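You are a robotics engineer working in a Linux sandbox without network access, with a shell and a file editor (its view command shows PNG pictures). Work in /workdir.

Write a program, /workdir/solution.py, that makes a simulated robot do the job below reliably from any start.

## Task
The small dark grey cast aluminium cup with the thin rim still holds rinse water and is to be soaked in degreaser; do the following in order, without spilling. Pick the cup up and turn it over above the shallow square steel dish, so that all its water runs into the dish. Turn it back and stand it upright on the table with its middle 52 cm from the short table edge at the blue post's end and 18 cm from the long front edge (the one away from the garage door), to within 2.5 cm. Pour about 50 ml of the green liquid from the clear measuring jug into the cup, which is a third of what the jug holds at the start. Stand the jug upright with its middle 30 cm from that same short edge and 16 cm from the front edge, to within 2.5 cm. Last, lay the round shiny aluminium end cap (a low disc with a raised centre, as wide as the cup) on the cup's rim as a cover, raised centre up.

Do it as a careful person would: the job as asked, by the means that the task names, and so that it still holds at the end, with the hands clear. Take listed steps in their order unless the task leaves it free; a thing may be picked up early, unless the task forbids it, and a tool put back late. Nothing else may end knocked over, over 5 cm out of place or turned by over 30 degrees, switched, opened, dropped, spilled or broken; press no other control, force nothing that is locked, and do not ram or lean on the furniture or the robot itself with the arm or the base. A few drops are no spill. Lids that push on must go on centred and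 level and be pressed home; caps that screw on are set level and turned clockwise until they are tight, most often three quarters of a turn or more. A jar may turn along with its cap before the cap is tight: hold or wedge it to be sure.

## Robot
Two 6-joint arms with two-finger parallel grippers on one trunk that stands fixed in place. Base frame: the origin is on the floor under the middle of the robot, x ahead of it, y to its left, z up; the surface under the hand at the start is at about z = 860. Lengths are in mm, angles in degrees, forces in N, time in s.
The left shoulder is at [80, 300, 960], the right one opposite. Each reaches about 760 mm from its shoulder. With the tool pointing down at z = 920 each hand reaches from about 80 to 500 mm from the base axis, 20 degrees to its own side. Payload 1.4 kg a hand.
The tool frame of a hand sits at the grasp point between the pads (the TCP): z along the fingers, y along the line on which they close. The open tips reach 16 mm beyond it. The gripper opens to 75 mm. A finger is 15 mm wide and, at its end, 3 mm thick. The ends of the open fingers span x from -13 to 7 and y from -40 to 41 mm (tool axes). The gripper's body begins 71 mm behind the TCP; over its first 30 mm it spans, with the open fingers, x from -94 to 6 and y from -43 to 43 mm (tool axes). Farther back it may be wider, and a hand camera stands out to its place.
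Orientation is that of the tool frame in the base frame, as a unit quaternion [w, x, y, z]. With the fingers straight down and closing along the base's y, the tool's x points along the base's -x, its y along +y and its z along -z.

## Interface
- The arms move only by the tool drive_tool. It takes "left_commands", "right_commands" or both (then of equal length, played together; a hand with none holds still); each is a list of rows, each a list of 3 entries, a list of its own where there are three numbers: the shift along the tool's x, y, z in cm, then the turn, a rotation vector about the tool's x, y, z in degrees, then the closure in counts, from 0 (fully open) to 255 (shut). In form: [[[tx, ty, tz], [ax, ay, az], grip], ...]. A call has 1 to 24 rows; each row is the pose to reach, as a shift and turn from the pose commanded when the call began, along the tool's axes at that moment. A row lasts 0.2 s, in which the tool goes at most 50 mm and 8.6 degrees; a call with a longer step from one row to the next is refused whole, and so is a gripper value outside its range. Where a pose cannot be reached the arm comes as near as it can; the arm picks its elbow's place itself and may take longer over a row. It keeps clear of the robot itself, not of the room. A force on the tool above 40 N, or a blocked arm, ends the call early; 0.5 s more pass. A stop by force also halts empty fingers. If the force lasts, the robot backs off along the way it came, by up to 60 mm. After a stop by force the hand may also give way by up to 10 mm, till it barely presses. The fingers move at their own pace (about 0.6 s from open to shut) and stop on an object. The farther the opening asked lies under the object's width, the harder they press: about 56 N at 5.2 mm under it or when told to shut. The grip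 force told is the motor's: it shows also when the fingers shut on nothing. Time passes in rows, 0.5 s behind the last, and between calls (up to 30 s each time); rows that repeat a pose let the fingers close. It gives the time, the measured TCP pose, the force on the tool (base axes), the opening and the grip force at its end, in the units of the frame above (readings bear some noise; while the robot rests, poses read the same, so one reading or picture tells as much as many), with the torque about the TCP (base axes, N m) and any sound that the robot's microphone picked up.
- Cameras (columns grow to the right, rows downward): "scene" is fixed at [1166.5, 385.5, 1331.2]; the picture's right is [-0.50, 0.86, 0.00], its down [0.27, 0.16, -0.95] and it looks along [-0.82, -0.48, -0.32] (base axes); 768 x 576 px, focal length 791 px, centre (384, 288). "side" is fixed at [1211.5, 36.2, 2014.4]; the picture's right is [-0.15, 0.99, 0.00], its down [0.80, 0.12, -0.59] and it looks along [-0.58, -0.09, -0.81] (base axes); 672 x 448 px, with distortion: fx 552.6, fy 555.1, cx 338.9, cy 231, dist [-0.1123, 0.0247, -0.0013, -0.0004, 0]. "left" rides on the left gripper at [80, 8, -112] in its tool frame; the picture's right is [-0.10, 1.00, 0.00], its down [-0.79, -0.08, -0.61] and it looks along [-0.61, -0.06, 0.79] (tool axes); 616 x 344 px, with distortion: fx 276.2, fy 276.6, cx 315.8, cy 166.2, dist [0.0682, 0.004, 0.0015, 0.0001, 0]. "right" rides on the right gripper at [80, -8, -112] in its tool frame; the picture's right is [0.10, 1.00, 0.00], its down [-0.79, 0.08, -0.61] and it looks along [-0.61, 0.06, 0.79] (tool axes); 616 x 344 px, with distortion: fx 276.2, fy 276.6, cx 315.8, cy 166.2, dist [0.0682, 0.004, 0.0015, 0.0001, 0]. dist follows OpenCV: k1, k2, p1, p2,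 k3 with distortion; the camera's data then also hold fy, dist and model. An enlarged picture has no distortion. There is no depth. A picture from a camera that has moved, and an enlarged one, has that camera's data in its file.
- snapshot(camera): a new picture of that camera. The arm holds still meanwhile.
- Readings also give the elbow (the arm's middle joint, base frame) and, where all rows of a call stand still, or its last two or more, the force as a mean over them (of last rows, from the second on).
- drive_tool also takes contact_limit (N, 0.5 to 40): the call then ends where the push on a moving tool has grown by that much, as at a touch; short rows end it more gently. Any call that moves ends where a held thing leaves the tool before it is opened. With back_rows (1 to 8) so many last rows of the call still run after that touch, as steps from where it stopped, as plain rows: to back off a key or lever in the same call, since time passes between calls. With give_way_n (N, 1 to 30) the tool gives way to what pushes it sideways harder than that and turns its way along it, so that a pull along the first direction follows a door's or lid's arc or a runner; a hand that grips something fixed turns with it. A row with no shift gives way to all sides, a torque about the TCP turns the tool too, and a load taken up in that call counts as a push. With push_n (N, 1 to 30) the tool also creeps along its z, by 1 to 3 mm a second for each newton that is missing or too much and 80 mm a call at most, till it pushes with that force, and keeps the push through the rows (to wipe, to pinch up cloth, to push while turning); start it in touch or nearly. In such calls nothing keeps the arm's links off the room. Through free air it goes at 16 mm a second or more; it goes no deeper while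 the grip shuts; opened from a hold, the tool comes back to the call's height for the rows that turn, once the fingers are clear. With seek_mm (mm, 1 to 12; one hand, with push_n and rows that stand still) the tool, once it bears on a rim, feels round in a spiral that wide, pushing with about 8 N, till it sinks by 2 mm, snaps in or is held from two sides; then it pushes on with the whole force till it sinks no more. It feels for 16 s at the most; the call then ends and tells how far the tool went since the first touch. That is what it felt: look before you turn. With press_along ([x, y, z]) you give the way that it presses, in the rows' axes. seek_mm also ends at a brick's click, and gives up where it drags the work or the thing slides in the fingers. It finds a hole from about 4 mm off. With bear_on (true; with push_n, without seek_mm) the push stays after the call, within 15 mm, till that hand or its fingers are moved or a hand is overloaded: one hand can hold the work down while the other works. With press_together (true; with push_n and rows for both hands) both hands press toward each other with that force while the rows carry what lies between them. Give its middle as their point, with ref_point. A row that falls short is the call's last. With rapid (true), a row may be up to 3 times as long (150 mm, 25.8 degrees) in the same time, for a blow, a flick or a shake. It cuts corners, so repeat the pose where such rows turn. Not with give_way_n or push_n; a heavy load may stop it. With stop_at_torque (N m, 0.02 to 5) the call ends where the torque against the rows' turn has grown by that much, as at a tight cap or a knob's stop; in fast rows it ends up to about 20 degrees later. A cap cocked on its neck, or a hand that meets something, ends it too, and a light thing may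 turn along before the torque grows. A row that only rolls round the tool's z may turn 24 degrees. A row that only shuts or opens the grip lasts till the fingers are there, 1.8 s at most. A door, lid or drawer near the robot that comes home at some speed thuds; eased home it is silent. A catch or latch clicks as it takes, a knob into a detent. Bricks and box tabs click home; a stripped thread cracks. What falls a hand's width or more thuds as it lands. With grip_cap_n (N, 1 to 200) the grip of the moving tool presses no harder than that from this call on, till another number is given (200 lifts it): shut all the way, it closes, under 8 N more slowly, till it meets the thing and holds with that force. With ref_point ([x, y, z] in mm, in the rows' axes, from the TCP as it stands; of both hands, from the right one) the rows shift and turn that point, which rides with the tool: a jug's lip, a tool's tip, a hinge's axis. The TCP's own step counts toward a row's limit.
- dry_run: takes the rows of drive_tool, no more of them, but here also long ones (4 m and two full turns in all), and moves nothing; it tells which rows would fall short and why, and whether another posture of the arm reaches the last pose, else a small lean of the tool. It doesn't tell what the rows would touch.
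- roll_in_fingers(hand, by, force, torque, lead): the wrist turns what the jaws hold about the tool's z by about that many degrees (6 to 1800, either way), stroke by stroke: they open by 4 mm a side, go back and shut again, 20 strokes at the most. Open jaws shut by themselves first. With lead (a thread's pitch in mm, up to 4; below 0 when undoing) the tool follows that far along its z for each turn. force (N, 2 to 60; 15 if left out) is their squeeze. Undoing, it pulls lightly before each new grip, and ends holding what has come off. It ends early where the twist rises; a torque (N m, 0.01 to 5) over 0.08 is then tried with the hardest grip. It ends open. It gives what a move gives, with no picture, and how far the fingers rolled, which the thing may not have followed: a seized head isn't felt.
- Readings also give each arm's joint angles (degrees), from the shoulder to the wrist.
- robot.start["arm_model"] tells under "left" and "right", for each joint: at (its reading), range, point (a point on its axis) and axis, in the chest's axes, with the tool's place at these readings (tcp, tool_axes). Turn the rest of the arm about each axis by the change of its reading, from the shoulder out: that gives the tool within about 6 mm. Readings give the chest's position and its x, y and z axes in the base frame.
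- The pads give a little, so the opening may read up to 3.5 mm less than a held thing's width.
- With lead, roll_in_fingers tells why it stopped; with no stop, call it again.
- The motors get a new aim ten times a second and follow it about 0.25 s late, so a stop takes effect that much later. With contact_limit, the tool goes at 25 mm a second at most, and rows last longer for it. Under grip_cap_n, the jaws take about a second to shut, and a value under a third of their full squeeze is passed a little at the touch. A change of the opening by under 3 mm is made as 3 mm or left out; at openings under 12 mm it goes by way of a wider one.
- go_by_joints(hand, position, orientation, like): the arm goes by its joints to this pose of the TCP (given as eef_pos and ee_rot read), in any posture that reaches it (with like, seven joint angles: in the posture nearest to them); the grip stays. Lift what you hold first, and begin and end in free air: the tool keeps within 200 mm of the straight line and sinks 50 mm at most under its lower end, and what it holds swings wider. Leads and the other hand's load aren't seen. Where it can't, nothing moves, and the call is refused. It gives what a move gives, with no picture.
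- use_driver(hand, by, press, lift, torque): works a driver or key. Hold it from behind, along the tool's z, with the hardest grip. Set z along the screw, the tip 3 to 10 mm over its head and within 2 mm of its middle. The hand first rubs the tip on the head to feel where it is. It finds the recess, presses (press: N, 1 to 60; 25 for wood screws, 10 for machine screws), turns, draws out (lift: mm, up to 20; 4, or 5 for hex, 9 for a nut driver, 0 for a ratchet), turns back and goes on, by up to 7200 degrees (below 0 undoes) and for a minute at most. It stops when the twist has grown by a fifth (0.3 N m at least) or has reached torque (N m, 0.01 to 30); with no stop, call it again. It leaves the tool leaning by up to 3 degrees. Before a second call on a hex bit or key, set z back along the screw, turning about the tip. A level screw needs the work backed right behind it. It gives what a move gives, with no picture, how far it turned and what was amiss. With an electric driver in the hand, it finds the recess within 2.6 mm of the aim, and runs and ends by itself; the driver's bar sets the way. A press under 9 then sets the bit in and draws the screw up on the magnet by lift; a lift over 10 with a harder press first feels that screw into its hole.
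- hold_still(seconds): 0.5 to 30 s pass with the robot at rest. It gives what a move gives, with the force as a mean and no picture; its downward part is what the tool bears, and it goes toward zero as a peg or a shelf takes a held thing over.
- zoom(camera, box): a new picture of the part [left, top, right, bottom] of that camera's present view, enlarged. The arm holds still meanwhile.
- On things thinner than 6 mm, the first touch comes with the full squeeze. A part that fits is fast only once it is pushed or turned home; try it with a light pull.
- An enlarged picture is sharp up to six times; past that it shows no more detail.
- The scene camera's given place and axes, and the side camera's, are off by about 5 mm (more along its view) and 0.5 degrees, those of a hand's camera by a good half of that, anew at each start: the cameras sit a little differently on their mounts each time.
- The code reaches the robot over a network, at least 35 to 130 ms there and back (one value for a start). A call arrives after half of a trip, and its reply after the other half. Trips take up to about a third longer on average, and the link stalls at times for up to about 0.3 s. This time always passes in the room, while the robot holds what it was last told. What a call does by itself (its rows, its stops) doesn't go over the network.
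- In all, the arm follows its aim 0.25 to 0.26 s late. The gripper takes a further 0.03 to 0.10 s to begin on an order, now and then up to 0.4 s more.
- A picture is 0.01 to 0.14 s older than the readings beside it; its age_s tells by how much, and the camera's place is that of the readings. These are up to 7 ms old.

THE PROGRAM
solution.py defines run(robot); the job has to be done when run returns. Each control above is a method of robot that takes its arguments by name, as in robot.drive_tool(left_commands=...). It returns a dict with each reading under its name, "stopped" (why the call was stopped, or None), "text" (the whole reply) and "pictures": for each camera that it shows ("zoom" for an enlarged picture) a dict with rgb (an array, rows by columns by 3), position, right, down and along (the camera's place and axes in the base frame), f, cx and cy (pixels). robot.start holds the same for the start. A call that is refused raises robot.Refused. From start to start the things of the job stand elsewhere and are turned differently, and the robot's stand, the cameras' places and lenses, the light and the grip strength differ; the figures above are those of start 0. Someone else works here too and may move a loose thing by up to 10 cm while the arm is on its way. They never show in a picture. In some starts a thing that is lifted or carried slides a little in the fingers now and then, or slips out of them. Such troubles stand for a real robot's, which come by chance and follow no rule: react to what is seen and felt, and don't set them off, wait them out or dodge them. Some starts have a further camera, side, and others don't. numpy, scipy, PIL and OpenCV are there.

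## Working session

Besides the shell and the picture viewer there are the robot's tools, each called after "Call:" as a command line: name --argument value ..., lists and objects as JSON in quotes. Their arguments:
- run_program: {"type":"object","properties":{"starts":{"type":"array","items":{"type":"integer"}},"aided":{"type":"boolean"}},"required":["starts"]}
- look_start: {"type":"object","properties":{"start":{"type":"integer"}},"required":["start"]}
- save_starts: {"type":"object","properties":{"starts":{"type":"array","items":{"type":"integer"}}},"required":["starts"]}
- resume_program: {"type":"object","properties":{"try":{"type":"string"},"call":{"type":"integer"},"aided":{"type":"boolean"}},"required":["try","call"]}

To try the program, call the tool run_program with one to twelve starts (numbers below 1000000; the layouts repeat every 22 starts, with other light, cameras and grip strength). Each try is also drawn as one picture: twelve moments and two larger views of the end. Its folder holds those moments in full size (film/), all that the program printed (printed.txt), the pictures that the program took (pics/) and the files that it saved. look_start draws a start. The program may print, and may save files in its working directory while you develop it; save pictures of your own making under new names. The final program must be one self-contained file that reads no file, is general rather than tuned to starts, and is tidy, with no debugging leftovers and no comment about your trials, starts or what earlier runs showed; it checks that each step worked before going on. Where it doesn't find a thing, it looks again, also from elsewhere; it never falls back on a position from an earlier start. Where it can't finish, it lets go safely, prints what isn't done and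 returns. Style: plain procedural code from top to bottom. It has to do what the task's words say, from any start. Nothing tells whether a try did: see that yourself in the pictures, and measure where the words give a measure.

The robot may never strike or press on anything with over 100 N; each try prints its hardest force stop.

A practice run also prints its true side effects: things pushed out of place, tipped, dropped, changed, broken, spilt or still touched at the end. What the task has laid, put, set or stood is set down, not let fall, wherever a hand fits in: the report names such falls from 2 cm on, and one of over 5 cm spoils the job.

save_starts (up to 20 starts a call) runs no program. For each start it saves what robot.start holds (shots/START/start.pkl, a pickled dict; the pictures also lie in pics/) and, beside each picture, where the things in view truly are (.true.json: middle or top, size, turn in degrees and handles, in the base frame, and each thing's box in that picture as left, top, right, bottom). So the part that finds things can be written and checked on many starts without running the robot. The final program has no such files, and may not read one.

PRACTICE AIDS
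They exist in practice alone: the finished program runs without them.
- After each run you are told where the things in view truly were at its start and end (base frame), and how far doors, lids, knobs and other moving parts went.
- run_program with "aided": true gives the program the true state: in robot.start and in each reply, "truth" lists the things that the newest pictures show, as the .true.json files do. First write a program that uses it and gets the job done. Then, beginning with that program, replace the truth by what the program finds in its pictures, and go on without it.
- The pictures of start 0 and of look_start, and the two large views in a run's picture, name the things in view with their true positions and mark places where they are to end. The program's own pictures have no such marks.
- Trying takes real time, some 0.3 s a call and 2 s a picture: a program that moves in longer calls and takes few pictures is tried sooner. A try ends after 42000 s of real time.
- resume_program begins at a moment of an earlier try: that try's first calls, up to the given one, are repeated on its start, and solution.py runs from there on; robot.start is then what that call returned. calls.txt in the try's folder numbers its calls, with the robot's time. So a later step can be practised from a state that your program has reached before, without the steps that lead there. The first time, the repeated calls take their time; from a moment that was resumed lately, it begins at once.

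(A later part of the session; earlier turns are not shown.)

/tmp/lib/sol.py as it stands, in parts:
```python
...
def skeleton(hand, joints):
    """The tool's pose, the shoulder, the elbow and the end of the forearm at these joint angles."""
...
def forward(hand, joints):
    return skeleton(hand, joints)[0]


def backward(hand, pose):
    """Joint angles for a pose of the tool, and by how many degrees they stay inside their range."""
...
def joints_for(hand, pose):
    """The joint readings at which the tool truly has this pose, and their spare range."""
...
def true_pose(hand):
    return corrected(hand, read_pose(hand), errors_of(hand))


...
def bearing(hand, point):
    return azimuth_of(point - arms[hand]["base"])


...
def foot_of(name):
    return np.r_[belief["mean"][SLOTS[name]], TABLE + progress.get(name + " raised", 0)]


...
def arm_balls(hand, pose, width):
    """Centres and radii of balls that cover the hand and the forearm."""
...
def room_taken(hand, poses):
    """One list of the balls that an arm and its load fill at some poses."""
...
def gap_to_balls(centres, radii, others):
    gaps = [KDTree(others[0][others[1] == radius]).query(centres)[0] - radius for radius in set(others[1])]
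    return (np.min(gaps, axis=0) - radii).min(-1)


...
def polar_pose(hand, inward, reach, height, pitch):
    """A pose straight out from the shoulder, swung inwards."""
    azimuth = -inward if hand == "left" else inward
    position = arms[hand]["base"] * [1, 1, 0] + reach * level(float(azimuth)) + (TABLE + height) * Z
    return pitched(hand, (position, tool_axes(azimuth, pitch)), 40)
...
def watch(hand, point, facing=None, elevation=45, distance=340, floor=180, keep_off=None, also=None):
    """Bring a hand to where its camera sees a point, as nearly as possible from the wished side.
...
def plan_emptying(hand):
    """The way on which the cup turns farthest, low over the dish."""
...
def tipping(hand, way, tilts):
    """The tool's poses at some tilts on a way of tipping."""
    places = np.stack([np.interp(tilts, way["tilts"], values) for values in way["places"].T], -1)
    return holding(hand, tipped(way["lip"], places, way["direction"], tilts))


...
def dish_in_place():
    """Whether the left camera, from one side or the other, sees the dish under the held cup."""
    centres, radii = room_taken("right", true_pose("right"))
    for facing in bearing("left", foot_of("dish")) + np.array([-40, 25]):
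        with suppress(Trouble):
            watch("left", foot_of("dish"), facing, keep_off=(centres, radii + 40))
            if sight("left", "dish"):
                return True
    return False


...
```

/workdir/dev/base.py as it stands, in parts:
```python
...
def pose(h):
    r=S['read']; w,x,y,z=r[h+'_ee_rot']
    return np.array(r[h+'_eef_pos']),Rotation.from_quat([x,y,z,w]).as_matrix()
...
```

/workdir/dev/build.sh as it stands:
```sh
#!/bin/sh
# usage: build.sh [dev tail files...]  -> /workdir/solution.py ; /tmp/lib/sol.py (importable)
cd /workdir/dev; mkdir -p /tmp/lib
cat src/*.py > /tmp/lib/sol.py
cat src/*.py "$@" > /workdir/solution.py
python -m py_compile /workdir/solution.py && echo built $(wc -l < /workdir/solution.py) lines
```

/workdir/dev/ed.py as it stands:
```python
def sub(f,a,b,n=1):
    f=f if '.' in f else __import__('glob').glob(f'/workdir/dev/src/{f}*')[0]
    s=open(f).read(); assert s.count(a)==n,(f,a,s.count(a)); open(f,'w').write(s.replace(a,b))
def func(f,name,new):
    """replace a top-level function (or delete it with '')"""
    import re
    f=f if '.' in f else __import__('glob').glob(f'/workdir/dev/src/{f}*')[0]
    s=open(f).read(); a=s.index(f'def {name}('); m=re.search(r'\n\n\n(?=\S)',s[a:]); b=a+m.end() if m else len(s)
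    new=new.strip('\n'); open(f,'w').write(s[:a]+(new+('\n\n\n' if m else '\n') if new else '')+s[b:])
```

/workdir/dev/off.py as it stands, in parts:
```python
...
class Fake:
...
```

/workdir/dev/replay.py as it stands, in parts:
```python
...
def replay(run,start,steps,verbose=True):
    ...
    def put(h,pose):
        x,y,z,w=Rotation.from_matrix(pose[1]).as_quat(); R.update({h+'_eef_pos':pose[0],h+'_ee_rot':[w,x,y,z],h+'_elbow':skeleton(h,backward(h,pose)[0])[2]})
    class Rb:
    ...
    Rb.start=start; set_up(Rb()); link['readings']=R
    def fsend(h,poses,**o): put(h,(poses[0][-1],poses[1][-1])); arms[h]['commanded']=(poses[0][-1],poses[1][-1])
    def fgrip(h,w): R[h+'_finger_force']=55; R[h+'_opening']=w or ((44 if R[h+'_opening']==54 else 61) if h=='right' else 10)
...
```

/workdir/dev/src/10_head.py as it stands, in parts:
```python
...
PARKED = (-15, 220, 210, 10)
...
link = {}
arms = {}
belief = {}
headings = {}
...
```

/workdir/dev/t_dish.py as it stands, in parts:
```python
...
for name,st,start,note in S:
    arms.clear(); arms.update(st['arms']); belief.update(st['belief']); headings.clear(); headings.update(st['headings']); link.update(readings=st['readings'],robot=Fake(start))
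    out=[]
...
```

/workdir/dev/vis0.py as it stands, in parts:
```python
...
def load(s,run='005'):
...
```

```bash
cd /workdir/dev; python - <<'E'
import pickle,numpy as np
for w in('old','new'):
    A=pickle.load(open(f'/tmp/chain_{w}.pkl','rb')); B=np.array([a[1:] for a in A],float); B=B[B[:,0]>0]
    for lo,hi in((-1,10),(10,54),(54,70)):
        m=(B[:,1]>lo)&(B[:,1]<hi); d=B[m,1]-B[m,2]
        print(w,lo,m.sum(),'spin %.1f sd %.1f max %.0f'%(B[m,3].mean(),B[m,3].std(),abs(B[m,3]).max()),'tilt %.2f sd %.2f max %.1f'%(B[m,4].mean(),B[m,4].std(),abs(B[m,4]).max()),'est-true %.2f sd %.2f'%(d.mean(),d.std()))
E
cat > t_dish2.py <<'E'
exec(open('t_dish.py').read().split('got=[]')[0])
def put(h,pose):
    x,y,z,w=Rotation.from_matrix(pose[1]).as_quat(); link['readings'].update({h+'_eef_pos':pose[0],h+'_ee_rot':[w,x,y,z],h+'_elbow':skeleton(h,backward(h,pose)[0])[2]})
def fsend(h,poses,**o): put(h,(poses[0][-1],poses[1][-1])); arms[h]['commanded']=(poses[0][-1],poses[1][-1]); P.append(poses)
sol.send=fsend
for name,st,start,note in S:
    out=[]
    for swing in (-40,25):
        st2=copy.deepcopy({k:st[k] for k in('arms','belief','headings')})
        arms.clear(); arms.update(st2['arms']); belief.update(st2['belief']); headings.clear(); headings.update(st2['headings']); link.update(readings=dict(st['readings']),robot=Fake(start))
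        P=[]; j=joints_for('left',polar_pose('left',*PARKED))[0]; arms['left'].update(slack=np.zeros(6)); fsend('left',forward('left',j[None])); P=[]
        c,r=room_taken('right',true_pose('right'))
        try: watch('left',foot_of('dish'),bearing('left',foot_of('dish'))+swing,keep_off=(c,r+40))
        except Trouble as e: out.append(str(e)); continue
        path=min(gap_to_balls(*arm_balls('left',p,75),(c,r)).min() for p in P)
        way=plan_emptying('right'); sw=room_taken('right',tipping('right',way,way['tilts']))
        out.append(f"[{swing}: tcp {true_pose('left')[0].round()} path gap {path:.0f} tip gap {gap_to_balls(*arm_balls('left',true_pose('left'),75),sw):.0f} max tilt {way['tilts'][-1]}]")
    print(name,*out,flush=True)
E
timeout 560 python t_dish2.py
```

```text
old -1 118 spin -0.8 sd 2.9 max 13 tilt -0.06 sd 0.69 max 3.4 est-true -0.00 sd 0.68
old 10 55 spin 0.1 sd 3.0 max 6 tilt -0.22 sd 0.61 max 2.6 est-true -0.13 sd 0.61
old 54 60 spin 0.8 sd 2.9 max 7 tilt -0.04 sd 0.58 max 1.7 est-true -0.29 sd 0.57
new -1 118 spin 0.4 sd 1.6 max 6 tilt -0.09 sd 0.71 max 2.8 est-true 0.11 sd 0.64
new 10 56 spin 0.7 sd 1.6 max 5 tilt -0.23 sd 0.68 max 2.3 est-true -0.12 sd 0.63
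new 54 60 spin 0.8 sd 1.8 max 6 tilt -0.14 sd 0.61 max 1.9 est-true -0.19 sd 0.64
155 [-40: tcp [ 408.  117. 1137.] path gap 118 tip gap 119 max tilt 130.0] [25: tcp [ 177.   20. 1201.] path gap 92 tip gap 105 max tilt 130.0]
157 [-40: tcp [ 427.   65. 1136.] path gap 85 tip gap 88 max tilt 130.0] [25: tcp [ 193.  -24. 1195.] path gap 81 tip gap 84 max tilt 130.0]
029_start10 [-40: tcp [ 456.   19. 1137.] path gap 101 tip gap 102 max tilt 130.0] [25: tcp [ 199.  -53. 1166.] path gap 88 tip gap 86 max tilt 130.0]
029_start12 [-40: tcp [ 548.   73. 1113.] path gap 118 tip gap 120 max tilt 125.0] [25: tcp [ 363.  -26. 1194.] path gap 95 tip gap 96 max tilt 125.0]
029_start15 [-40: tcp [ 450.   -1. 1113.] path gap 97 tip gap 100 max tilt 130.0] [25: tcp [ 247.  -52. 1194.] path gap 91 tip gap 92 max tilt 130.0]
029_start16 [-40: tcp [ 519.   -3. 1113.] path gap 81 tip gap 90 max tilt 130.0] [25: tcp [ 299.  -60. 1165.] path gap 88 tip gap 88 max tilt 130.0]
029_start3 [-40: tcp [ 424.   68. 1137.] path gap 81 tip gap 90 max tilt 130.0] [25: tcp [ 192.  -19. 1194.] path gap 81 tip gap 85 max tilt 130.0]
029_start9 [-40: tcp [ 556. -136. 1158.] path gap 83 tip gap 96 max tilt 125.0] [25: tcp [ 371. -114. 1165.] path gap 92 tip gap 95 max tilt 125.0]
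030_start24 [-40: tcp [ 423.   57. 1138.] path gap 109 tip gap 111 max tilt 125.0] [25: tcp [ 190.  -26. 1197.] path gap 88 tip gap 94 max tilt 125.0]
030_start26 [-40: tcp [ 467.    3. 1137.] path gap 90 tip gap 99 max tilt 130.0] [25: tcp [ 269.  -38. 1194.] path gap 91 tip gap 96 max tilt 130.0]
030_start27 [-40: tcp [ 436.   75. 1137.] path gap 91 tip gap 89 max tilt 130.0] [25: tcp [ 206.  -17. 1199.] path gap 92 tip gap 90 max tilt 130.0]
030_start30 [-40: tcp [ 468.   51. 1122.] path gap 83 tip gap 93 max tilt 130.0] [25: tcp [ 205.  -41. 1171.] path gap 87 tip gap 90 max tilt 130.0]
030_start33 [-40: tcp [ 501. -124. 1151.] path gap 87 tip gap 87 max tilt 130.0] [25: tcp [ 324.  -83. 1166.] path gap 109 tip gap 106 max tilt 130.0]
030_start35 [-40: tcp [ 418.   99. 1137.] path gap 101 tip gap 93 max tilt 130.0] [25: tcp [ 167.    8. 1179.] path gap 104 tip gap 103 max tilt 130.0]
030_start39 [-40: tcp [ 487.  -54. 1113.] path gap 100 tip gap 100 max tilt 130.0] [25: tcp [ 261.  -87. 1165.] path gap 86 tip gap 85 max tilt 130.0]
030_start40 [-40: tcp [ 417.   59. 1139.] path gap 84 tip gap 89 max tilt 130.0] [25: tcp [ 181.  -18. 1202.] path gap 90 tip gap 93 max tilt 130.0]
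030_start41 [-40: tcp [ 467.   29. 1113.] path gap 98 tip gap 100 max tilt 130.0] [25: tcp [ 267.  -36. 1194.] path gap 93 tip gap 92 max tilt 130.0]
030_start42 [-40: tcp [ 488.  -19. 1113.] path gap 105 tip gap 105 max tilt 130.0] [25: tcp [ 264.  -61. 1166.] path gap 99 tip gap 94 max tilt 130.0]
032_start28 [-40: tcp [ 479.   76. 1137.] path gap 103 tip gap 100 max tilt 125.0] [25: tcp [ 286.   11. 1195.] path gap 105 tip gap 100 max tilt 125.0]
039_start124 [-40: tcp [ 446.  103. 1137.] path gap 91 tip gap 91 max tilt 125.0] [25: tcp [ 203.   -6. 1175.] path gap 84 tip gap 86 max tilt 125.0]
```

```bash
cd /workdir/dev; python - <<'E'
from ed import *
sub('70','np.array([-40, 25])','np.array([-40, 0])')
sub('70','from one side or the other, sees','from either of two places, sees')
E
./build.sh; cp -r src keep/src_044; cp ../solution.py keep/solution_044.py; awk 'length>112' ../solution.py | wc -l; diff keep/solution_043.py ../solution.py
```

```text
built 1750 lines
0
89a90
> GRIP_SIDE = 177.5
1199a1201,1205
> def handle_at(tool, pose):
>     """The jug's pose, spun round its axis till its handle is in the fingers: pictures show spin poorly."""
>     return pose[0], pose[1] @ about(Z, azimuth_of(compose(inverse(pose), tool)[0]) - GRIP_SIDE)
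> 
> 
1221,1222c1227,1228
<         start = swung(chosen[0], better(firm, slid)[0][1], JUG_MIDDLE)
<         chosen = better(chosen, fit(close, outline, start, doubt / 2, 2000, pivot=JUG_MIDDLE))
---
>         start = handle_at(true_pose(hand), swung(chosen[0], better(firm, slid)[0][1], JUG_MIDDLE))
>         chosen = fit(close, outline, start, doubt / [2, 2, 2, 2, 2, 3], 2000, pivot=JUG_MIDDLE)
1496a1503,1513
> def dish_in_place():
>     """Whether the left camera, from either of two places, sees the dish under the held cup."""
>     centres, radii = room_taken("right", true_pose("right"))
>     for facing in bearing("left", foot_of("dish")) + np.array([-40, 0]):
>         with suppress(Trouble):
>             watch("left", foot_of("dish"), facing, keep_off=(centres, radii + 40))
>             if sight("left", "dish"):
>                 return True
>     return False
> 
> 
1500,1501c1517
<     watch("left", foot_of("dish"))
<     if not sight("left", "dish"):
---
>     if not dish_in_place():
```

Call:
run_program --starts '[160,161,162,163,164,165,166,167,168,169,174,177]'

```text
start 160: the program ran to its end; ended at 462 s after 274 calls; force stops 0; side effects: none; picture: runs/045_start160/film.png
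truly, at the start (base frame, mm): cast filter bowl middle [577.0, -20.0, 888.0], turned 37.0 degrees; square weighing dish middle [542.0, -175.0, 866.0], turned 97.0 degrees; table front strip top [575.0, -220.0, 860.0], turned -90.0 degrees; measuring jug middle [680.0, 357.0, 932.0], turned -90.0 degrees; round bearing end cap middle [690.0, -50.0, 868.0], turned -90.0 degrees; set-screw shaft collar middle [750.0, -430.0, 867.0], turned -90.0 degrees; steel spur gear middle [775.0, -355.0, 874.0], turned -90.0 degrees; tin with rust-guard oil middle [765.0, -545.0, 882.0], turned -90.0 degrees
truly, at the end (base frame, mm): cast filter bowl middle [619.0, 50.0, 888.0], turned 41.0 degrees; square weighing dish middle [542.0, -175.0, 866.0], turned 97.0 degrees; table front strip top [575.0, -220.0, 860.0], turned -90.0 degrees; measuring jug middle [603.0, 267.0, 932.0], turned -89.0 degrees; round bearing end cap middle [618.0, 49.0, 923.0], turned -75.0 degrees
truly, parts that move: bearing inner ring turns from 0 (shut) to 360 (open) degrees: 0 at the start, 0 to 0 on the way, 0 at the end; grease gun nozzle slides from 0 (shut) to 14 (open) mm: -0 at the start, -0 to -0 on the way, -0 at the end; long puller jaw turns from -4 (shut) to 45 (open) degrees: -0 at the start, -0 to -0 on the way, -0 at the end; short puller jaw turns from -4 (shut) to 45 (open) degrees: -0 at the start, -0 to -0 on the way, -0 at the end; puller forcing screw turns from 0 (shut) to 6912 (open) degrees: 1440 at the start, 1440 to 1440 on the way, 1440 at the end
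Done. The cup holds about 44 ml.

start 161: the program ran to its end; ended at 429 s after 280 calls; force stops 0; side effects: none; picture: runs/045_start161/film.png
truly, at the start (base frame, mm): cast filter bowl middle [609.0, 66.0, 888.0], turned -143.0 degrees; square weighing dish middle [478.0, -164.0, 866.0], turned -53.0 degrees; table front strip top [525.0, -220.0, 860.0], turned -90.0 degrees; measuring jug middle [533.0, 315.0, 932.0], turned -90.0 degrees; round bearing end cap middle [640.0, -50.0, 868.0], turned -90.0 degrees; set-screw shaft collar middle [700.0, -430.0, 867.0], turned -90.0 degrees; steel spur gear middle [725.0, -355.0, 874.0], turned -90.0 degrees; tin with rust-guard oil middle [715.0, -545.0, 882.0], turned -90.0 degrees; scrubbing brush middle [815.0, -365.0, 877.0], turned -8.0 degrees; push-type grease gun middle [822.0, -455.0, 879.0], turned 2.0 degrees
truly, at the end (base frame, mm): cast filter bowl middle [574.0, 46.0, 888.0], turned -143.0 degrees; square weighing dish middle [478.0, -164.0, 866.0], turned -53.0 degrees; table front strip top [525.0, -220.0, 860.0], turned -90.0 degrees; measuring jug middle [554.0, 255.0, 932.0], turned -90.0 degrees; round bearing end cap middle [574.0, 46.0, 923.0], turned -82.0 degrees
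truly, parts that move: bearing inner ring turns from 0 (shut) to 360 (open) degrees: 0 at the start, 0 to 0 on the way, 0 at the end; short puller jaw turns from -4 (shut) to 45 (open) degrees: -0 at the start, -0 to -0 on the way, -0 at the end; long puller jaw turns from -4 (shut) to 45 (open) degrees: -0 at the start, -0 to -0 on the way, -0 at the end
Done. The cup holds about 54 ml.

start 162: the program ran to its end; ended at 475 s after 309 calls; force stops 0; side effects: none; picture: runs/045_start162/film.png
truly, at the start (base frame, mm): cast filter bowl middle [457.0, 35.0, 888.0], turned 84.0 degrees; square weighing dish middle [501.0, -220.0, 866.0], turned 9.0 degrees; table front strip top [475.0, -270.0, 860.0], turned -90.0 degrees; measuring jug middle [404.0, 188.0, 932.0], turned -90.0 degrees; round bearing end cap middle [590.0, -100.0, 868.0], turned -90.0 degrees; dark v-belt sheave middle [754.0, 302.0, 872.0], turned -90.0 degrees; steel spur gear middle [675.0, -405.0, 874.0], turned -90.0 degrees; bearing inner ring middle [771.0, 163.0, 892.0], turned to 0.0 degrees (shut 0.0, open 360.0); black pillow block bearing middle [773.0, 163.0, 893.0], turned -90.0 degrees; set-screw shaft collar middle [650.0, -480.0, 867.0], turned -90.0 degrees; polished stepped shaft middle [822.0, 277.0, 873.0], turned -90.0 degrees; scrubbing brush middle [765.0, -415.0, 877.0], turned -8.0 degrees; tin with rust-guard oil middle [665.0, -595.0, 882.0], turned -90.0 degrees; push-type grease gun middle [772.0, -505.0, 879.0], turned 2.0 degrees
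truly, at the end (base frame, mm): cast filter bowl middle [521.0, 1.0, 888.0], turned 79.0 degrees; square weighing dish middle [501.0, -220.0, 866.0], turned 9.0 degrees; table front strip top [475.0, -270.0, 860.0], turned -90.0 degrees; measuring jug middle [503.0, 212.0, 932.0], turned -90.0 degrees; round bearing end cap middle [520.0, 0.0, 923.0], turned -77.0 degrees; set-screw shaft collar middle [650.0, -480.0, 867.0], turned -90.0 degrees
truly, parts that move: bearing inner ring turns from 0 (shut) to 360 (open) degrees: 0 at the start, 0 to 0 on the way, 0 at the end; long puller jaw turns from -4 (shut) to 45 (open) degrees: -0 at the start, -0 to -0 on the way, -0 at the end
Done. The cup holds about 48 ml.

start 163: the program ran to its end; ended at 423 s after 266 calls; force stops 0; side effects: none; picture: runs/045_start163/film.png
truly, at the start (base frame, mm): cast filter bowl middle [549.0, -31.0, 888.0], turned -72.0 degrees; square weighing dish middle [567.0, -396.0, 866.0], turned -175.0 degrees; table front strip top [525.0, -320.0, 860.0], turned -90.0 degrees; measuring jug middle [593.0, 151.0, 932.0], turned -90.0 degrees; round bearing end cap middle [640.0, -150.0, 868.0], turned -90.0 degrees; steel spur gear middle [725.0, -455.0, 874.0], turned -90.0 degrees; set-screw shaft collar middle [700.0, -530.0, 867.0], turned -90.0 degrees; dark v-belt sheave middle [804.0, 252.0, 872.0], turned -90.0 degrees; split coupling cover middle [810.0, 376.0, 892.0], turned -90.0 degrees
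truly, at the end (base frame, mm): cast filter bowl middle [574.0, -51.0, 888.0], turned -76.0 degrees; square weighing dish middle [567.0, -396.0, 866.0], turned -175.0 degrees; table front strip top [525.0, -320.0, 860.0], turned -90.0 degrees; measuring jug middle [556.0, 164.0, 932.0], turned -89.0 degrees; round bearing end cap middle [573.0, -52.0, 923.0], turned -78.0 degrees
truly, parts that move: bearing inner ring turns from 0 (shut) to 360 (open) degrees: 0 at the start, 0 to 0 on the way, 0 at the end; grease gun nozzle slides from 0 (shut) to 14 (open) mm: -0 at the start, -0 to -0 on the way, -0 at the end; long puller jaw turns from -4 (shut) to 45 (open) degrees: -0 at the start, -0 to -0 on the way, -0 at the end; short puller jaw turns from -4 (shut) to 45 (open) degrees: -0 at the start, -0 to -0 on the way, -0 at the end
Done. The cup holds about 46 ml.

start 164: the program ran to its end; ended at 659 s after 388 calls; force stops 0; side effects: none; picture: runs/045_start164/film.png
truly, at the start (base frame, mm): cast filter bowl middle [439.0, -52.0, 888.0], turned 16.0 degrees; square weighing dish middle [488.0, -237.0, 866.0], turned -168.0 degrees; table front strip top [525.0, -270.0, 860.0], turned -90.0 degrees; measuring jug middle [497.0, 206.0, 932.0], turned -90.0 degrees; round bearing end cap middle [528.0, -85.0, 868.0], turned -174.0 degrees; steel spur gear middle [725.0, -405.0, 874.0], turned -90.0 degrees; set-screw shaft collar middle [700.0, -480.0, 867.0], turned -90.0 degrees; tin with rust-guard oil middle [715.0, -595.0, 882.0], turned -90.0 degrees; scrubbing brush middle [815.0, -415.0, 877.0], turned -8.0 degrees
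truly, at the end (base frame, mm): cast filter bowl middle [577.0, 0.0, 888.0], turned 13.0 degrees; square weighing dish middle [488.0, -237.0, 866.0], turned -168.0 degrees; table front strip top [525.0, -270.0, 860.0], turned -90.0 degrees; measuring jug middle [555.0, 212.0, 932.0], turned -89.0 degrees; round bearing end cap middle [574.0, -2.0, 923.0], turned -168.0 degrees
truly, parts that move: grease gun nozzle slides from 0 (shut) to 14 (open) mm: -0 at the start, -0 to -0 on the way, -0 at the end; bearing inner ring turns from 0 (shut) to 360 (open) degrees: 0 at the start, 0 to 0 on the way, 0 at the end; long puller jaw turns from -4 (shut) to 45 (open) degrees: -0 at the start, -0 to -0 on the way, -0 at the end; short puller jaw turns from -4 (shut) to 45 (open) degrees: -0 at the start, -0 to -0 on the way, -0 at the end
Trouble: the jug does not sit well in the fingers.
Done. The cup holds about 53 ml.

start 165: the program ran to its end; ended at 423 s after 268 calls; force stops 0; side effects: none; picture: runs/045_start165/film.png
truly, at the start (base frame, mm): cast filter bowl middle [477.0, -112.0, 888.0], turned -22.0 degrees; square weighing dish middle [511.0, -373.0, 866.0], turned -173.0 degrees; table front strip top [525.0, -320.0, 860.0], turned -90.0 degrees; measuring jug middle [515.0, 192.0, 932.0], turned -90.0 degrees; round bearing end cap middle [613.0, -164.0, 868.0], turned 81.0 degrees; steel spur gear middle [725.0, -455.0, 874.0], turned -90.0 degrees; set-screw shaft collar middle [700.0, -530.0, 867.0], turned -90.0 degrees; scrubbing brush middle [815.0, -465.0, 877.0], turned -8.0 degrees
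truly, at the end (base frame, mm): cast filter bowl middle [575.0, -48.0, 888.0], turned -21.0 degrees; square weighing dish middle [511.0, -373.0, 866.0], turned -173.0 degrees; table front strip top [525.0, -320.0, 860.0], turned -90.0 degrees; measuring jug middle [549.0, 164.0, 932.0], turned -90.0 degrees; round bearing end cap middle [574.0, -49.0, 923.0], turned 94.0 degrees
truly, parts that move: bearing inner ring turns from 0 (shut) to 360 (open) degrees: 0 at the start, 0 to 0 on the way, 0 at the end; short puller jaw turns from -4 (shut) to 45 (open) degrees: -0 at the start, -0 to -0 on the way, -0 at the end; long puller jaw turns from -4 (shut) to 45 (open) degrees: -0 at the start, -0 to -0 on the way, -0 at the end
Done. The cup holds about 48 ml.

start 166: the program ran to its end; ended at 476 s after 301 calls; force stops 0; side effects: none; picture: runs/045_start166/film.png
truly, at the start (base frame, mm): cast filter bowl middle [580.0, -12.0, 888.0], turned 36.0 degrees; square weighing dish middle [630.0, -197.0, 866.0], turned 0.0 degrees; table front strip top [575.0, -220.0, 860.0], turned -90.0 degrees; measuring jug middle [683.0, 256.0, 932.0], turned -90.0 degrees; round bearing end cap middle [690.0, -50.0, 868.0], turned -90.0 degrees; set-screw shaft collar middle [750.0, -430.0, 867.0], turned -90.0 degrees; steel spur gear middle [775.0, -355.0, 874.0], turned -90.0 degrees; tin with rust-guard oil middle [765.0, -545.0, 882.0], turned -90.0 degrees
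truly, at the end (base frame, mm): cast filter bowl middle [627.0, 57.0, 888.0], turned 38.0 degrees; square weighing dish middle [630.0, -197.0, 866.0], turned 0.0 degrees; table front strip top [575.0, -220.0, 860.0], turned -90.0 degrees; measuring jug middle [602.0, 258.0, 932.0], turned -91.0 degrees; round bearing end cap middle [626.0, 57.0, 923.0], turned -82.0 degrees
truly, parts that move: bearing inner ring turns from 0 (shut) to 360 (open) degrees: 0 at the start, 0 to 0 on the way, 0 at the end; grease gun nozzle slides from 0 (shut) to 14 (open) mm: -0 at the start, -0 to -0 on the way, -0 at the end; short puller jaw turns from -4 (shut) to 45 (open) degrees: -0 at the start, -0 to -0 on the way, -0 at the end; long puller jaw turns from -4 (shut) to 45 (open) degrees: -0 at the start, -0 to -0 on the way, -0 at the end
Done. The cup holds about 47 ml.

start 167: the program ran to its end; ended at 503 s after 326 calls; force stops 0; side effects: spilled 5 ml or g; something was spilt; picture: runs/045_start167/film.png
truly, at the start (base frame, mm): cast filter bowl middle [498.0, 72.0, 888.0], turned -5.0 degrees; square weighing dish middle [463.0, -155.0, 866.0], turned 43.0 degrees; table front strip top [525.0, -220.0, 860.0], turned -90.0 degrees; measuring jug middle [595.0, 372.0, 932.0], turned -90.0 degrees; round bearing end cap middle [640.0, -50.0, 868.0], turned -90.0 degrees; set-screw shaft collar middle [700.0, -430.0, 867.0], turned -90.0 degrees; steel spur gear middle [725.0, -355.0, 874.0], turned -90.0 degrees; tin with rust-guard oil middle [715.0, -545.0, 882.0], turned -90.0 degrees; dark v-belt sheave middle [804.0, 352.0, 872.0], turned -90.0 degrees; scrubbing brush middle [815.0, -365.0, 877.0], turned -8.0 degrees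; bearing inner ring middle [821.0, 213.0, 892.0], turned to 0.0 degrees (shut 0.0, open 360.0); black pillow block bearing middle [823.0, 213.0, 893.0], turned -90.0 degrees; push-type grease gun middle [822.0, -455.0, 879.0], turned 2.0 degrees; split coupling cover middle [810.0, 476.0, 892.0], turned -90.0 degrees
truly, at the end (base frame, mm): cast filter bowl middle [569.0, 51.0, 888.0], turned -22.0 degrees; square weighing dish middle [462.0, -158.0, 866.0], turned 45.0 degrees; table front strip top [525.0, -220.0, 860.0], turned -90.0 degrees; measuring jug middle [555.0, 269.0, 932.0], turned -87.0 degrees; round bearing end cap middle [567.0, 50.0, 923.0], turned -80.0 degrees
truly, parts that move: bearing inner ring turns from 0 (shut) to 360 (open) degrees: 0 at the start, 0 to 0 on the way, 0 at the end; long puller jaw turns from -4 (shut) to 45 (open) degrees: -0 at the start, -0 to -0 on the way, -0 at the end; short puller jaw turns from -4 (shut) to 45 (open) degrees: -0 at the start, -0 to -0 on the way, -0 at the end; puller forcing screw turns from 0 (shut) to 6912 (open) degrees: 1440 at the start, 1440 to 1440 on the way, 1440 at the end
Trouble: the right arm stopped: stopped in row 7 (right hand): the held thing left the tool; the commanded pose is now the measured one.
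Done. The cup holds about 52 ml.

start 168: the program ran to its end; ended at 464 s after 284 calls; force stops 0; side effects: none; picture: runs/045_start168/film.png
truly, at the start (base frame, mm): cast filter bowl middle [527.0, 61.0, 888.0], turned 14.0 degrees; square weighing dish middle [505.0, -149.0, 866.0], turned -121.0 degrees; table front strip top [575.0, -220.0, 860.0], turned -90.0 degrees; measuring jug middle [561.0, 255.0, 932.0], turned -90.0 degrees; round bearing end cap middle [690.0, -50.0, 868.0], turned -90.0 degrees; set-screw shaft collar middle [750.0, -430.0, 867.0], turned -90.0 degrees; steel spur gear middle [775.0, -355.0, 874.0], turned -90.0 degrees; tin with rust-guard oil middle [765.0, -545.0, 882.0], turned -90.0 degrees
truly, at the end (base frame, mm): cast filter bowl middle [623.0, 51.0, 888.0], turned 8.0 degrees; square weighing dish middle [505.0, -149.0, 866.0], turned -121.0 degrees; table front strip top [575.0, -220.0, 860.0], turned -90.0 degrees; measuring jug middle [602.0, 265.0, 932.0], turned -90.0 degrees; round bearing end cap middle [624.0, 51.0, 923.0], turned -70.0 degrees
truly, parts that move: bearing inner ring turns from 0 (shut) to 360 (open) degrees: 0 at the start, 0 to 0 on the way, 0 at the end; long puller jaw turns from -4 (shut) to 45 (open) degrees: -0 at the start, -0 to -0 on the way, -0 at the end
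Done. The cup holds about 44 ml.

start 169: the program ran to its end; ended at 677 s after 404 calls; force stops 0; side effects: spilled 41 ml or g; something was spilt; picture: runs/045_start169/film.png
truly, at the start (base frame, mm): cast filter bowl middle [508.0, -45.0, 888.0], turned 52.0 degrees; square weighing dish middle [467.0, -282.0, 866.0], turned -40.0 degrees; table front strip top [525.0, -320.0, 860.0], turned -90.0 degrees; measuring jug middle [641.0, 194.0, 932.0], turned -90.0 degrees; round bearing end cap middle [640.0, -150.0, 868.0], turned -90.0 degrees; dark v-belt sheave middle [804.0, 252.0, 872.0], turned -90.0 degrees; split coupling cover middle [810.0, 376.0, 892.0], turned -90.0 degrees; steel spur gear middle [725.0, -455.0, 874.0], turned -90.0 degrees
truly, at the end (base frame, mm): cast filter bowl middle [572.0, -55.0, 888.0], turned 49.0 degrees; square weighing dish middle [467.0, -282.0, 866.0], turned -40.0 degrees; table front strip top [525.0, -320.0, 860.0], turned -90.0 degrees; measuring jug middle [551.0, 165.0, 932.0], turned -84.0 degrees; round bearing end cap middle [571.0, -57.0, 923.0], turned -77.0 degrees
truly, parts that move: bearing inner ring turns from 0 (shut) to 360 (open) degrees: 0 at the start, 0 to 0 on the way, 0 at the end; long puller jaw turns from -4 (shut) to 45 (open) degrees: -0 at the start, -0 to -0 on the way, -0 at the end; short puller jaw turns from -4 (shut) to 45 (open) degrees: -0 at the start, -0 to -0 on the way, -0 at the end; puller forcing screw turns from 0 (shut) to 6912 (open) degrees: 1440 at the start, 1440 to 1440 on the way, 1440 at the end
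Trouble: the jug does not sit well in the fingers.
Done. The cup holds about 49 ml.

start 174: the program ran to its end; ended at 433 s after 283 calls; force stops 0; side effects: none; picture: runs/045_start174/film.png
truly, at the start (base frame, mm): cast filter bowl middle [428.0, -127.0, 888.0], turned -75.0 degrees; square weighing dish middle [509.0, -300.0, 866.0], turned -5.0 degrees; table front strip top [525.0, -320.0, 860.0], turned -90.0 degrees; measuring jug middle [512.0, 88.0, 932.0], turned -90.0 degrees; round bearing end cap middle [640.0, -150.0, 868.0], turned -90.0 degrees; steel spur gear middle [725.0, -455.0, 874.0], turned -90.0 degrees; set-screw shaft collar middle [700.0, -530.0, 867.0], turned -90.0 degrees; dark v-belt sheave middle [804.0, 252.0, 872.0], turned -90.0 degrees; split coupling cover middle [810.0, 376.0, 892.0], turned -90.0 degrees; scrubbing brush middle [815.0, -465.0, 877.0], turned -8.0 degrees
truly, at the end (base frame, mm): cast filter bowl middle [572.0, -50.0, 888.0], turned -28.0 degrees; square weighing dish middle [509.0, -300.0, 866.0], turned -5.0 degrees; table front strip top [525.0, -320.0, 860.0], turned -90.0 degrees; measuring jug middle [555.0, 167.0, 932.0], turned -89.0 degrees; round bearing end cap middle [573.0, -50.0, 923.0], turned -80.0 degrees
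truly, parts that move: bearing inner ring turns from 0 (shut) to 360 (open) degrees: 0 at the start, 0 to 0 on the way, 0 at the end; long puller jaw turns from -4 (shut) to 45 (open) degrees: -0 at the start, -0 to -0 on the way, -0 at the end; short puller jaw turns from -4 (shut) to 45 (open) degrees: -0 at the start, -0 to -0 on the way, -0 at the end
Done. The cup holds about 48 ml.

start 177: the program ran to its end; ended at 430 s after 268 calls; force stops 0; side effects: none; picture: runs/045_start177/film.png
truly, at the start (base frame, mm): cast filter bowl middle [587.0, 103.0, 888.0], turned -75.0 degrees; square weighing dish middle [452.0, -132.0, 866.0], turned 89.0 degrees; table front strip top [525.0, -220.0, 860.0], turned -90.0 degrees; measuring jug middle [575.0, 340.0, 932.0], turned -90.0 degrees; round bearing end cap middle [595.0, -173.0, 868.0], turned 159.0 degrees; set-screw shaft collar middle [700.0, -430.0, 867.0], turned -90.0 degrees; steel spur gear middle [725.0, -355.0, 874.0], turned -90.0 degrees; tin with rust-guard oil middle [715.0, -545.0, 882.0], turned -90.0 degrees; dark v-belt sheave middle [804.0, 352.0, 872.0], turned -90.0 degrees; scrubbing brush middle [815.0, -365.0, 877.0], turned -8.0 degrees; bearing inner ring middle [821.0, 213.0, 892.0], turned to 0.0 degrees (shut 0.0, open 360.0); black pillow block bearing middle [823.0, 213.0, 893.0], turned -90.0 degrees; push-type grease gun middle [822.0, -455.0, 879.0], turned 2.0 degrees
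truly, at the end (base frame, mm): cast filter bowl middle [575.0, 49.0, 888.0], turned -78.0 degrees; square weighing dish middle [452.0, -132.0, 866.0], turned 89.0 degrees; table front strip top [525.0, -220.0, 860.0], turned -90.0 degrees; measuring jug middle [554.0, 263.0, 932.0], turned -91.0 degrees; round bearing end cap middle [572.0, 49.0, 923.0], turned 175.0 degrees
truly, parts that move: bearing inner ring turns from 0 (shut) to 360 (open) degrees: 0 at the start, 0 to 0 on the way, 0 at the end; long puller jaw turns from -4 (shut) to 45 (open) degrees: -0 at the start, -0 to -0 on the way, -0 at the end; short puller jaw turns from -4 (shut) to 45 (open) degrees: -0 at the start, -0 to -0 on the way, -0 at the end; grease gun nozzle slides from 0 (shut) to 14 (open) mm: -0 at the start, -0 to -0 on the way, -0 at the end
Done. The cup holds about 49 ml.
```

```bash
cd /workdir; ls; ls dev; ls runs | tail -30; cat runs/045_start169/printed.txt; ls runs/045_start169 runs/045_start169/pics | head -150
```

```text
__pycache__
dev
kin.py
mont.py
pics
runs
shots
solution.py
start0
summ.py
t1.py
aik.py
base.py
build.sh
c_all.py
c_fit.py
c_fit2.py
c_fit3.py
c_fit4.py
c_gather.py
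c_tcp.py
e1.py
e2.py
e3.py
e4.py
ed.py
geo1.py
geo2.py
geo3.py
geo4.py
geo5.py
hooks.py
j_chain.py
j_fill.py
j_fill2.py
j_head.py
j_head2.py
j_head3.py
j_head4.py
j_head5.py
j_seat.py
j_spin.py
keep
manh.py
off.py
ortho.py
pics.py
piv.py
piv2.py
piv3.py
raw.py
replay.py
search1.py
search2.py
show.py
sm.py
sp.py
src
t_all.py
t_cal.py
t_cap.py
t_dish.py
t_dish2.py
t_dose.py
t_dose2.py
t_find.py
t_gather.py
t_jl.py
t_jug.py
t_kin.py
t_lev.py
t_ortho.py
t_plan.py
t_seat.py
t_sv.py
t_t2.py
t_t3.py
t_t4.py
t_t5.py
t_t6.py
t_tongue.py
t_trav.py
t_vis.py
t_w155.py
t_watch.py
tile.py
v
vis0.py
x1.py
x2.py
x20.py
x21.py
x22.py
x3.py
x4.py
x5.py
x6.py
x7.py
x7b.py
x8.py
x9.py
042_start142
042_start143
042_start144
042_start145
042_start146
042_start147
043_start148
043_start149
043_start150
043_start151
043_start152
043_start153
043_start154
043_start155
043_start156
043_start157
043_start158
043_start159
045_start160
045_start161
045_start162
045_start163
045_start164
045_start165
045_start166
045_start167
045_start168
045_start169
045_start174
045_start177
Trouble: the jug does not sit well in the fingers.
Done. The cup holds about 49 ml.
runs/045_start169:
calls.txt
film
film.png
pics
printed.txt
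solution.py

runs/045_start169/pics:
000_left.json
000_left.png
000_right.json
000_right.png
000_scene.json
000_scene.png
000_side.json
000_side.png
005_left.json
005_left.png
007_left.json
007_left.png
010_left.json
010_left.png
012_left.json
012_left.png
015_right.json
015_right.png
017_right.json
017_right.png
019_right.json
019_right.png
022_right.json
022_right.png
024_left.json
024_left.png
026_zoom.json
026_zoom.png
030_right.json
030_right.png
031_zoom.json
031_zoom.png
034_right.json
034_right.png
035_zoom.json
035_zoom.png
038_right.json
038_right.png
039_zoom.json
039_zoom.png
044_right.json
044_right.png
045_zoom.json
045_zoom.png
048_right.json
048_right.png
049_zoom.json
049_zoom.png
053_right.json
053_right.png
054_zoom.json
054_zoom.png
056_right.json
056_right.png
057_zoom.json
057_zoom.png
064_right.json
064_right.png
065_zoom.json
065_zoom.png
072_left.json
072_left.png
073_zoom.json
073_zoom.png
074_right.json
074_right.png
075_zoom.json
075_zoom.png
083_right.json
083_right.png
084_zoom.json
084_zoom.png
098_right.json
098_right.png
099_zoom.json
099_zoom.png
103_right.json
103_right.png
104_zoom.json
104_zoom.png
114_right.json
114_right.png
115_zoom.json
115_zoom.png
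118_right.json
118_right.png
119_zoom.json
119_zoom.png
122_right.json
122_right.png
123_zoom.json
123_zoom.png
125_right.json
125_right.png
126_zoom.json
126_zoom.png
128_left.json
128_left.png
129_zoom.json
129_zoom.png
138_left.json
138_left.png
139_zoom.json
139_zoom.png
141_left.json
141_left.png
142_zoom.json
142_zoom.png
156_right.json
156_right.png
157_zoom.json
157_zoom.png
169_right.json
169_right.png
170_zoom.json
170_zoom.png
172_right.json
172_right.png
173_zoom.json
173_zoom.png
182_right.json
182_right.png
183_zoom.json
183_zoom.png
191_right.json
191_right.png
192_zoom.json
192_zoom.png
194_right.json
194_right.png
195_zoom.json
195_zoom.png
198_right.json
198_right.png
199_zoom.json
199_zoom.png
212_right.json
212_right.png
213_zoom.json
213_zoom.png
215_right.json
```

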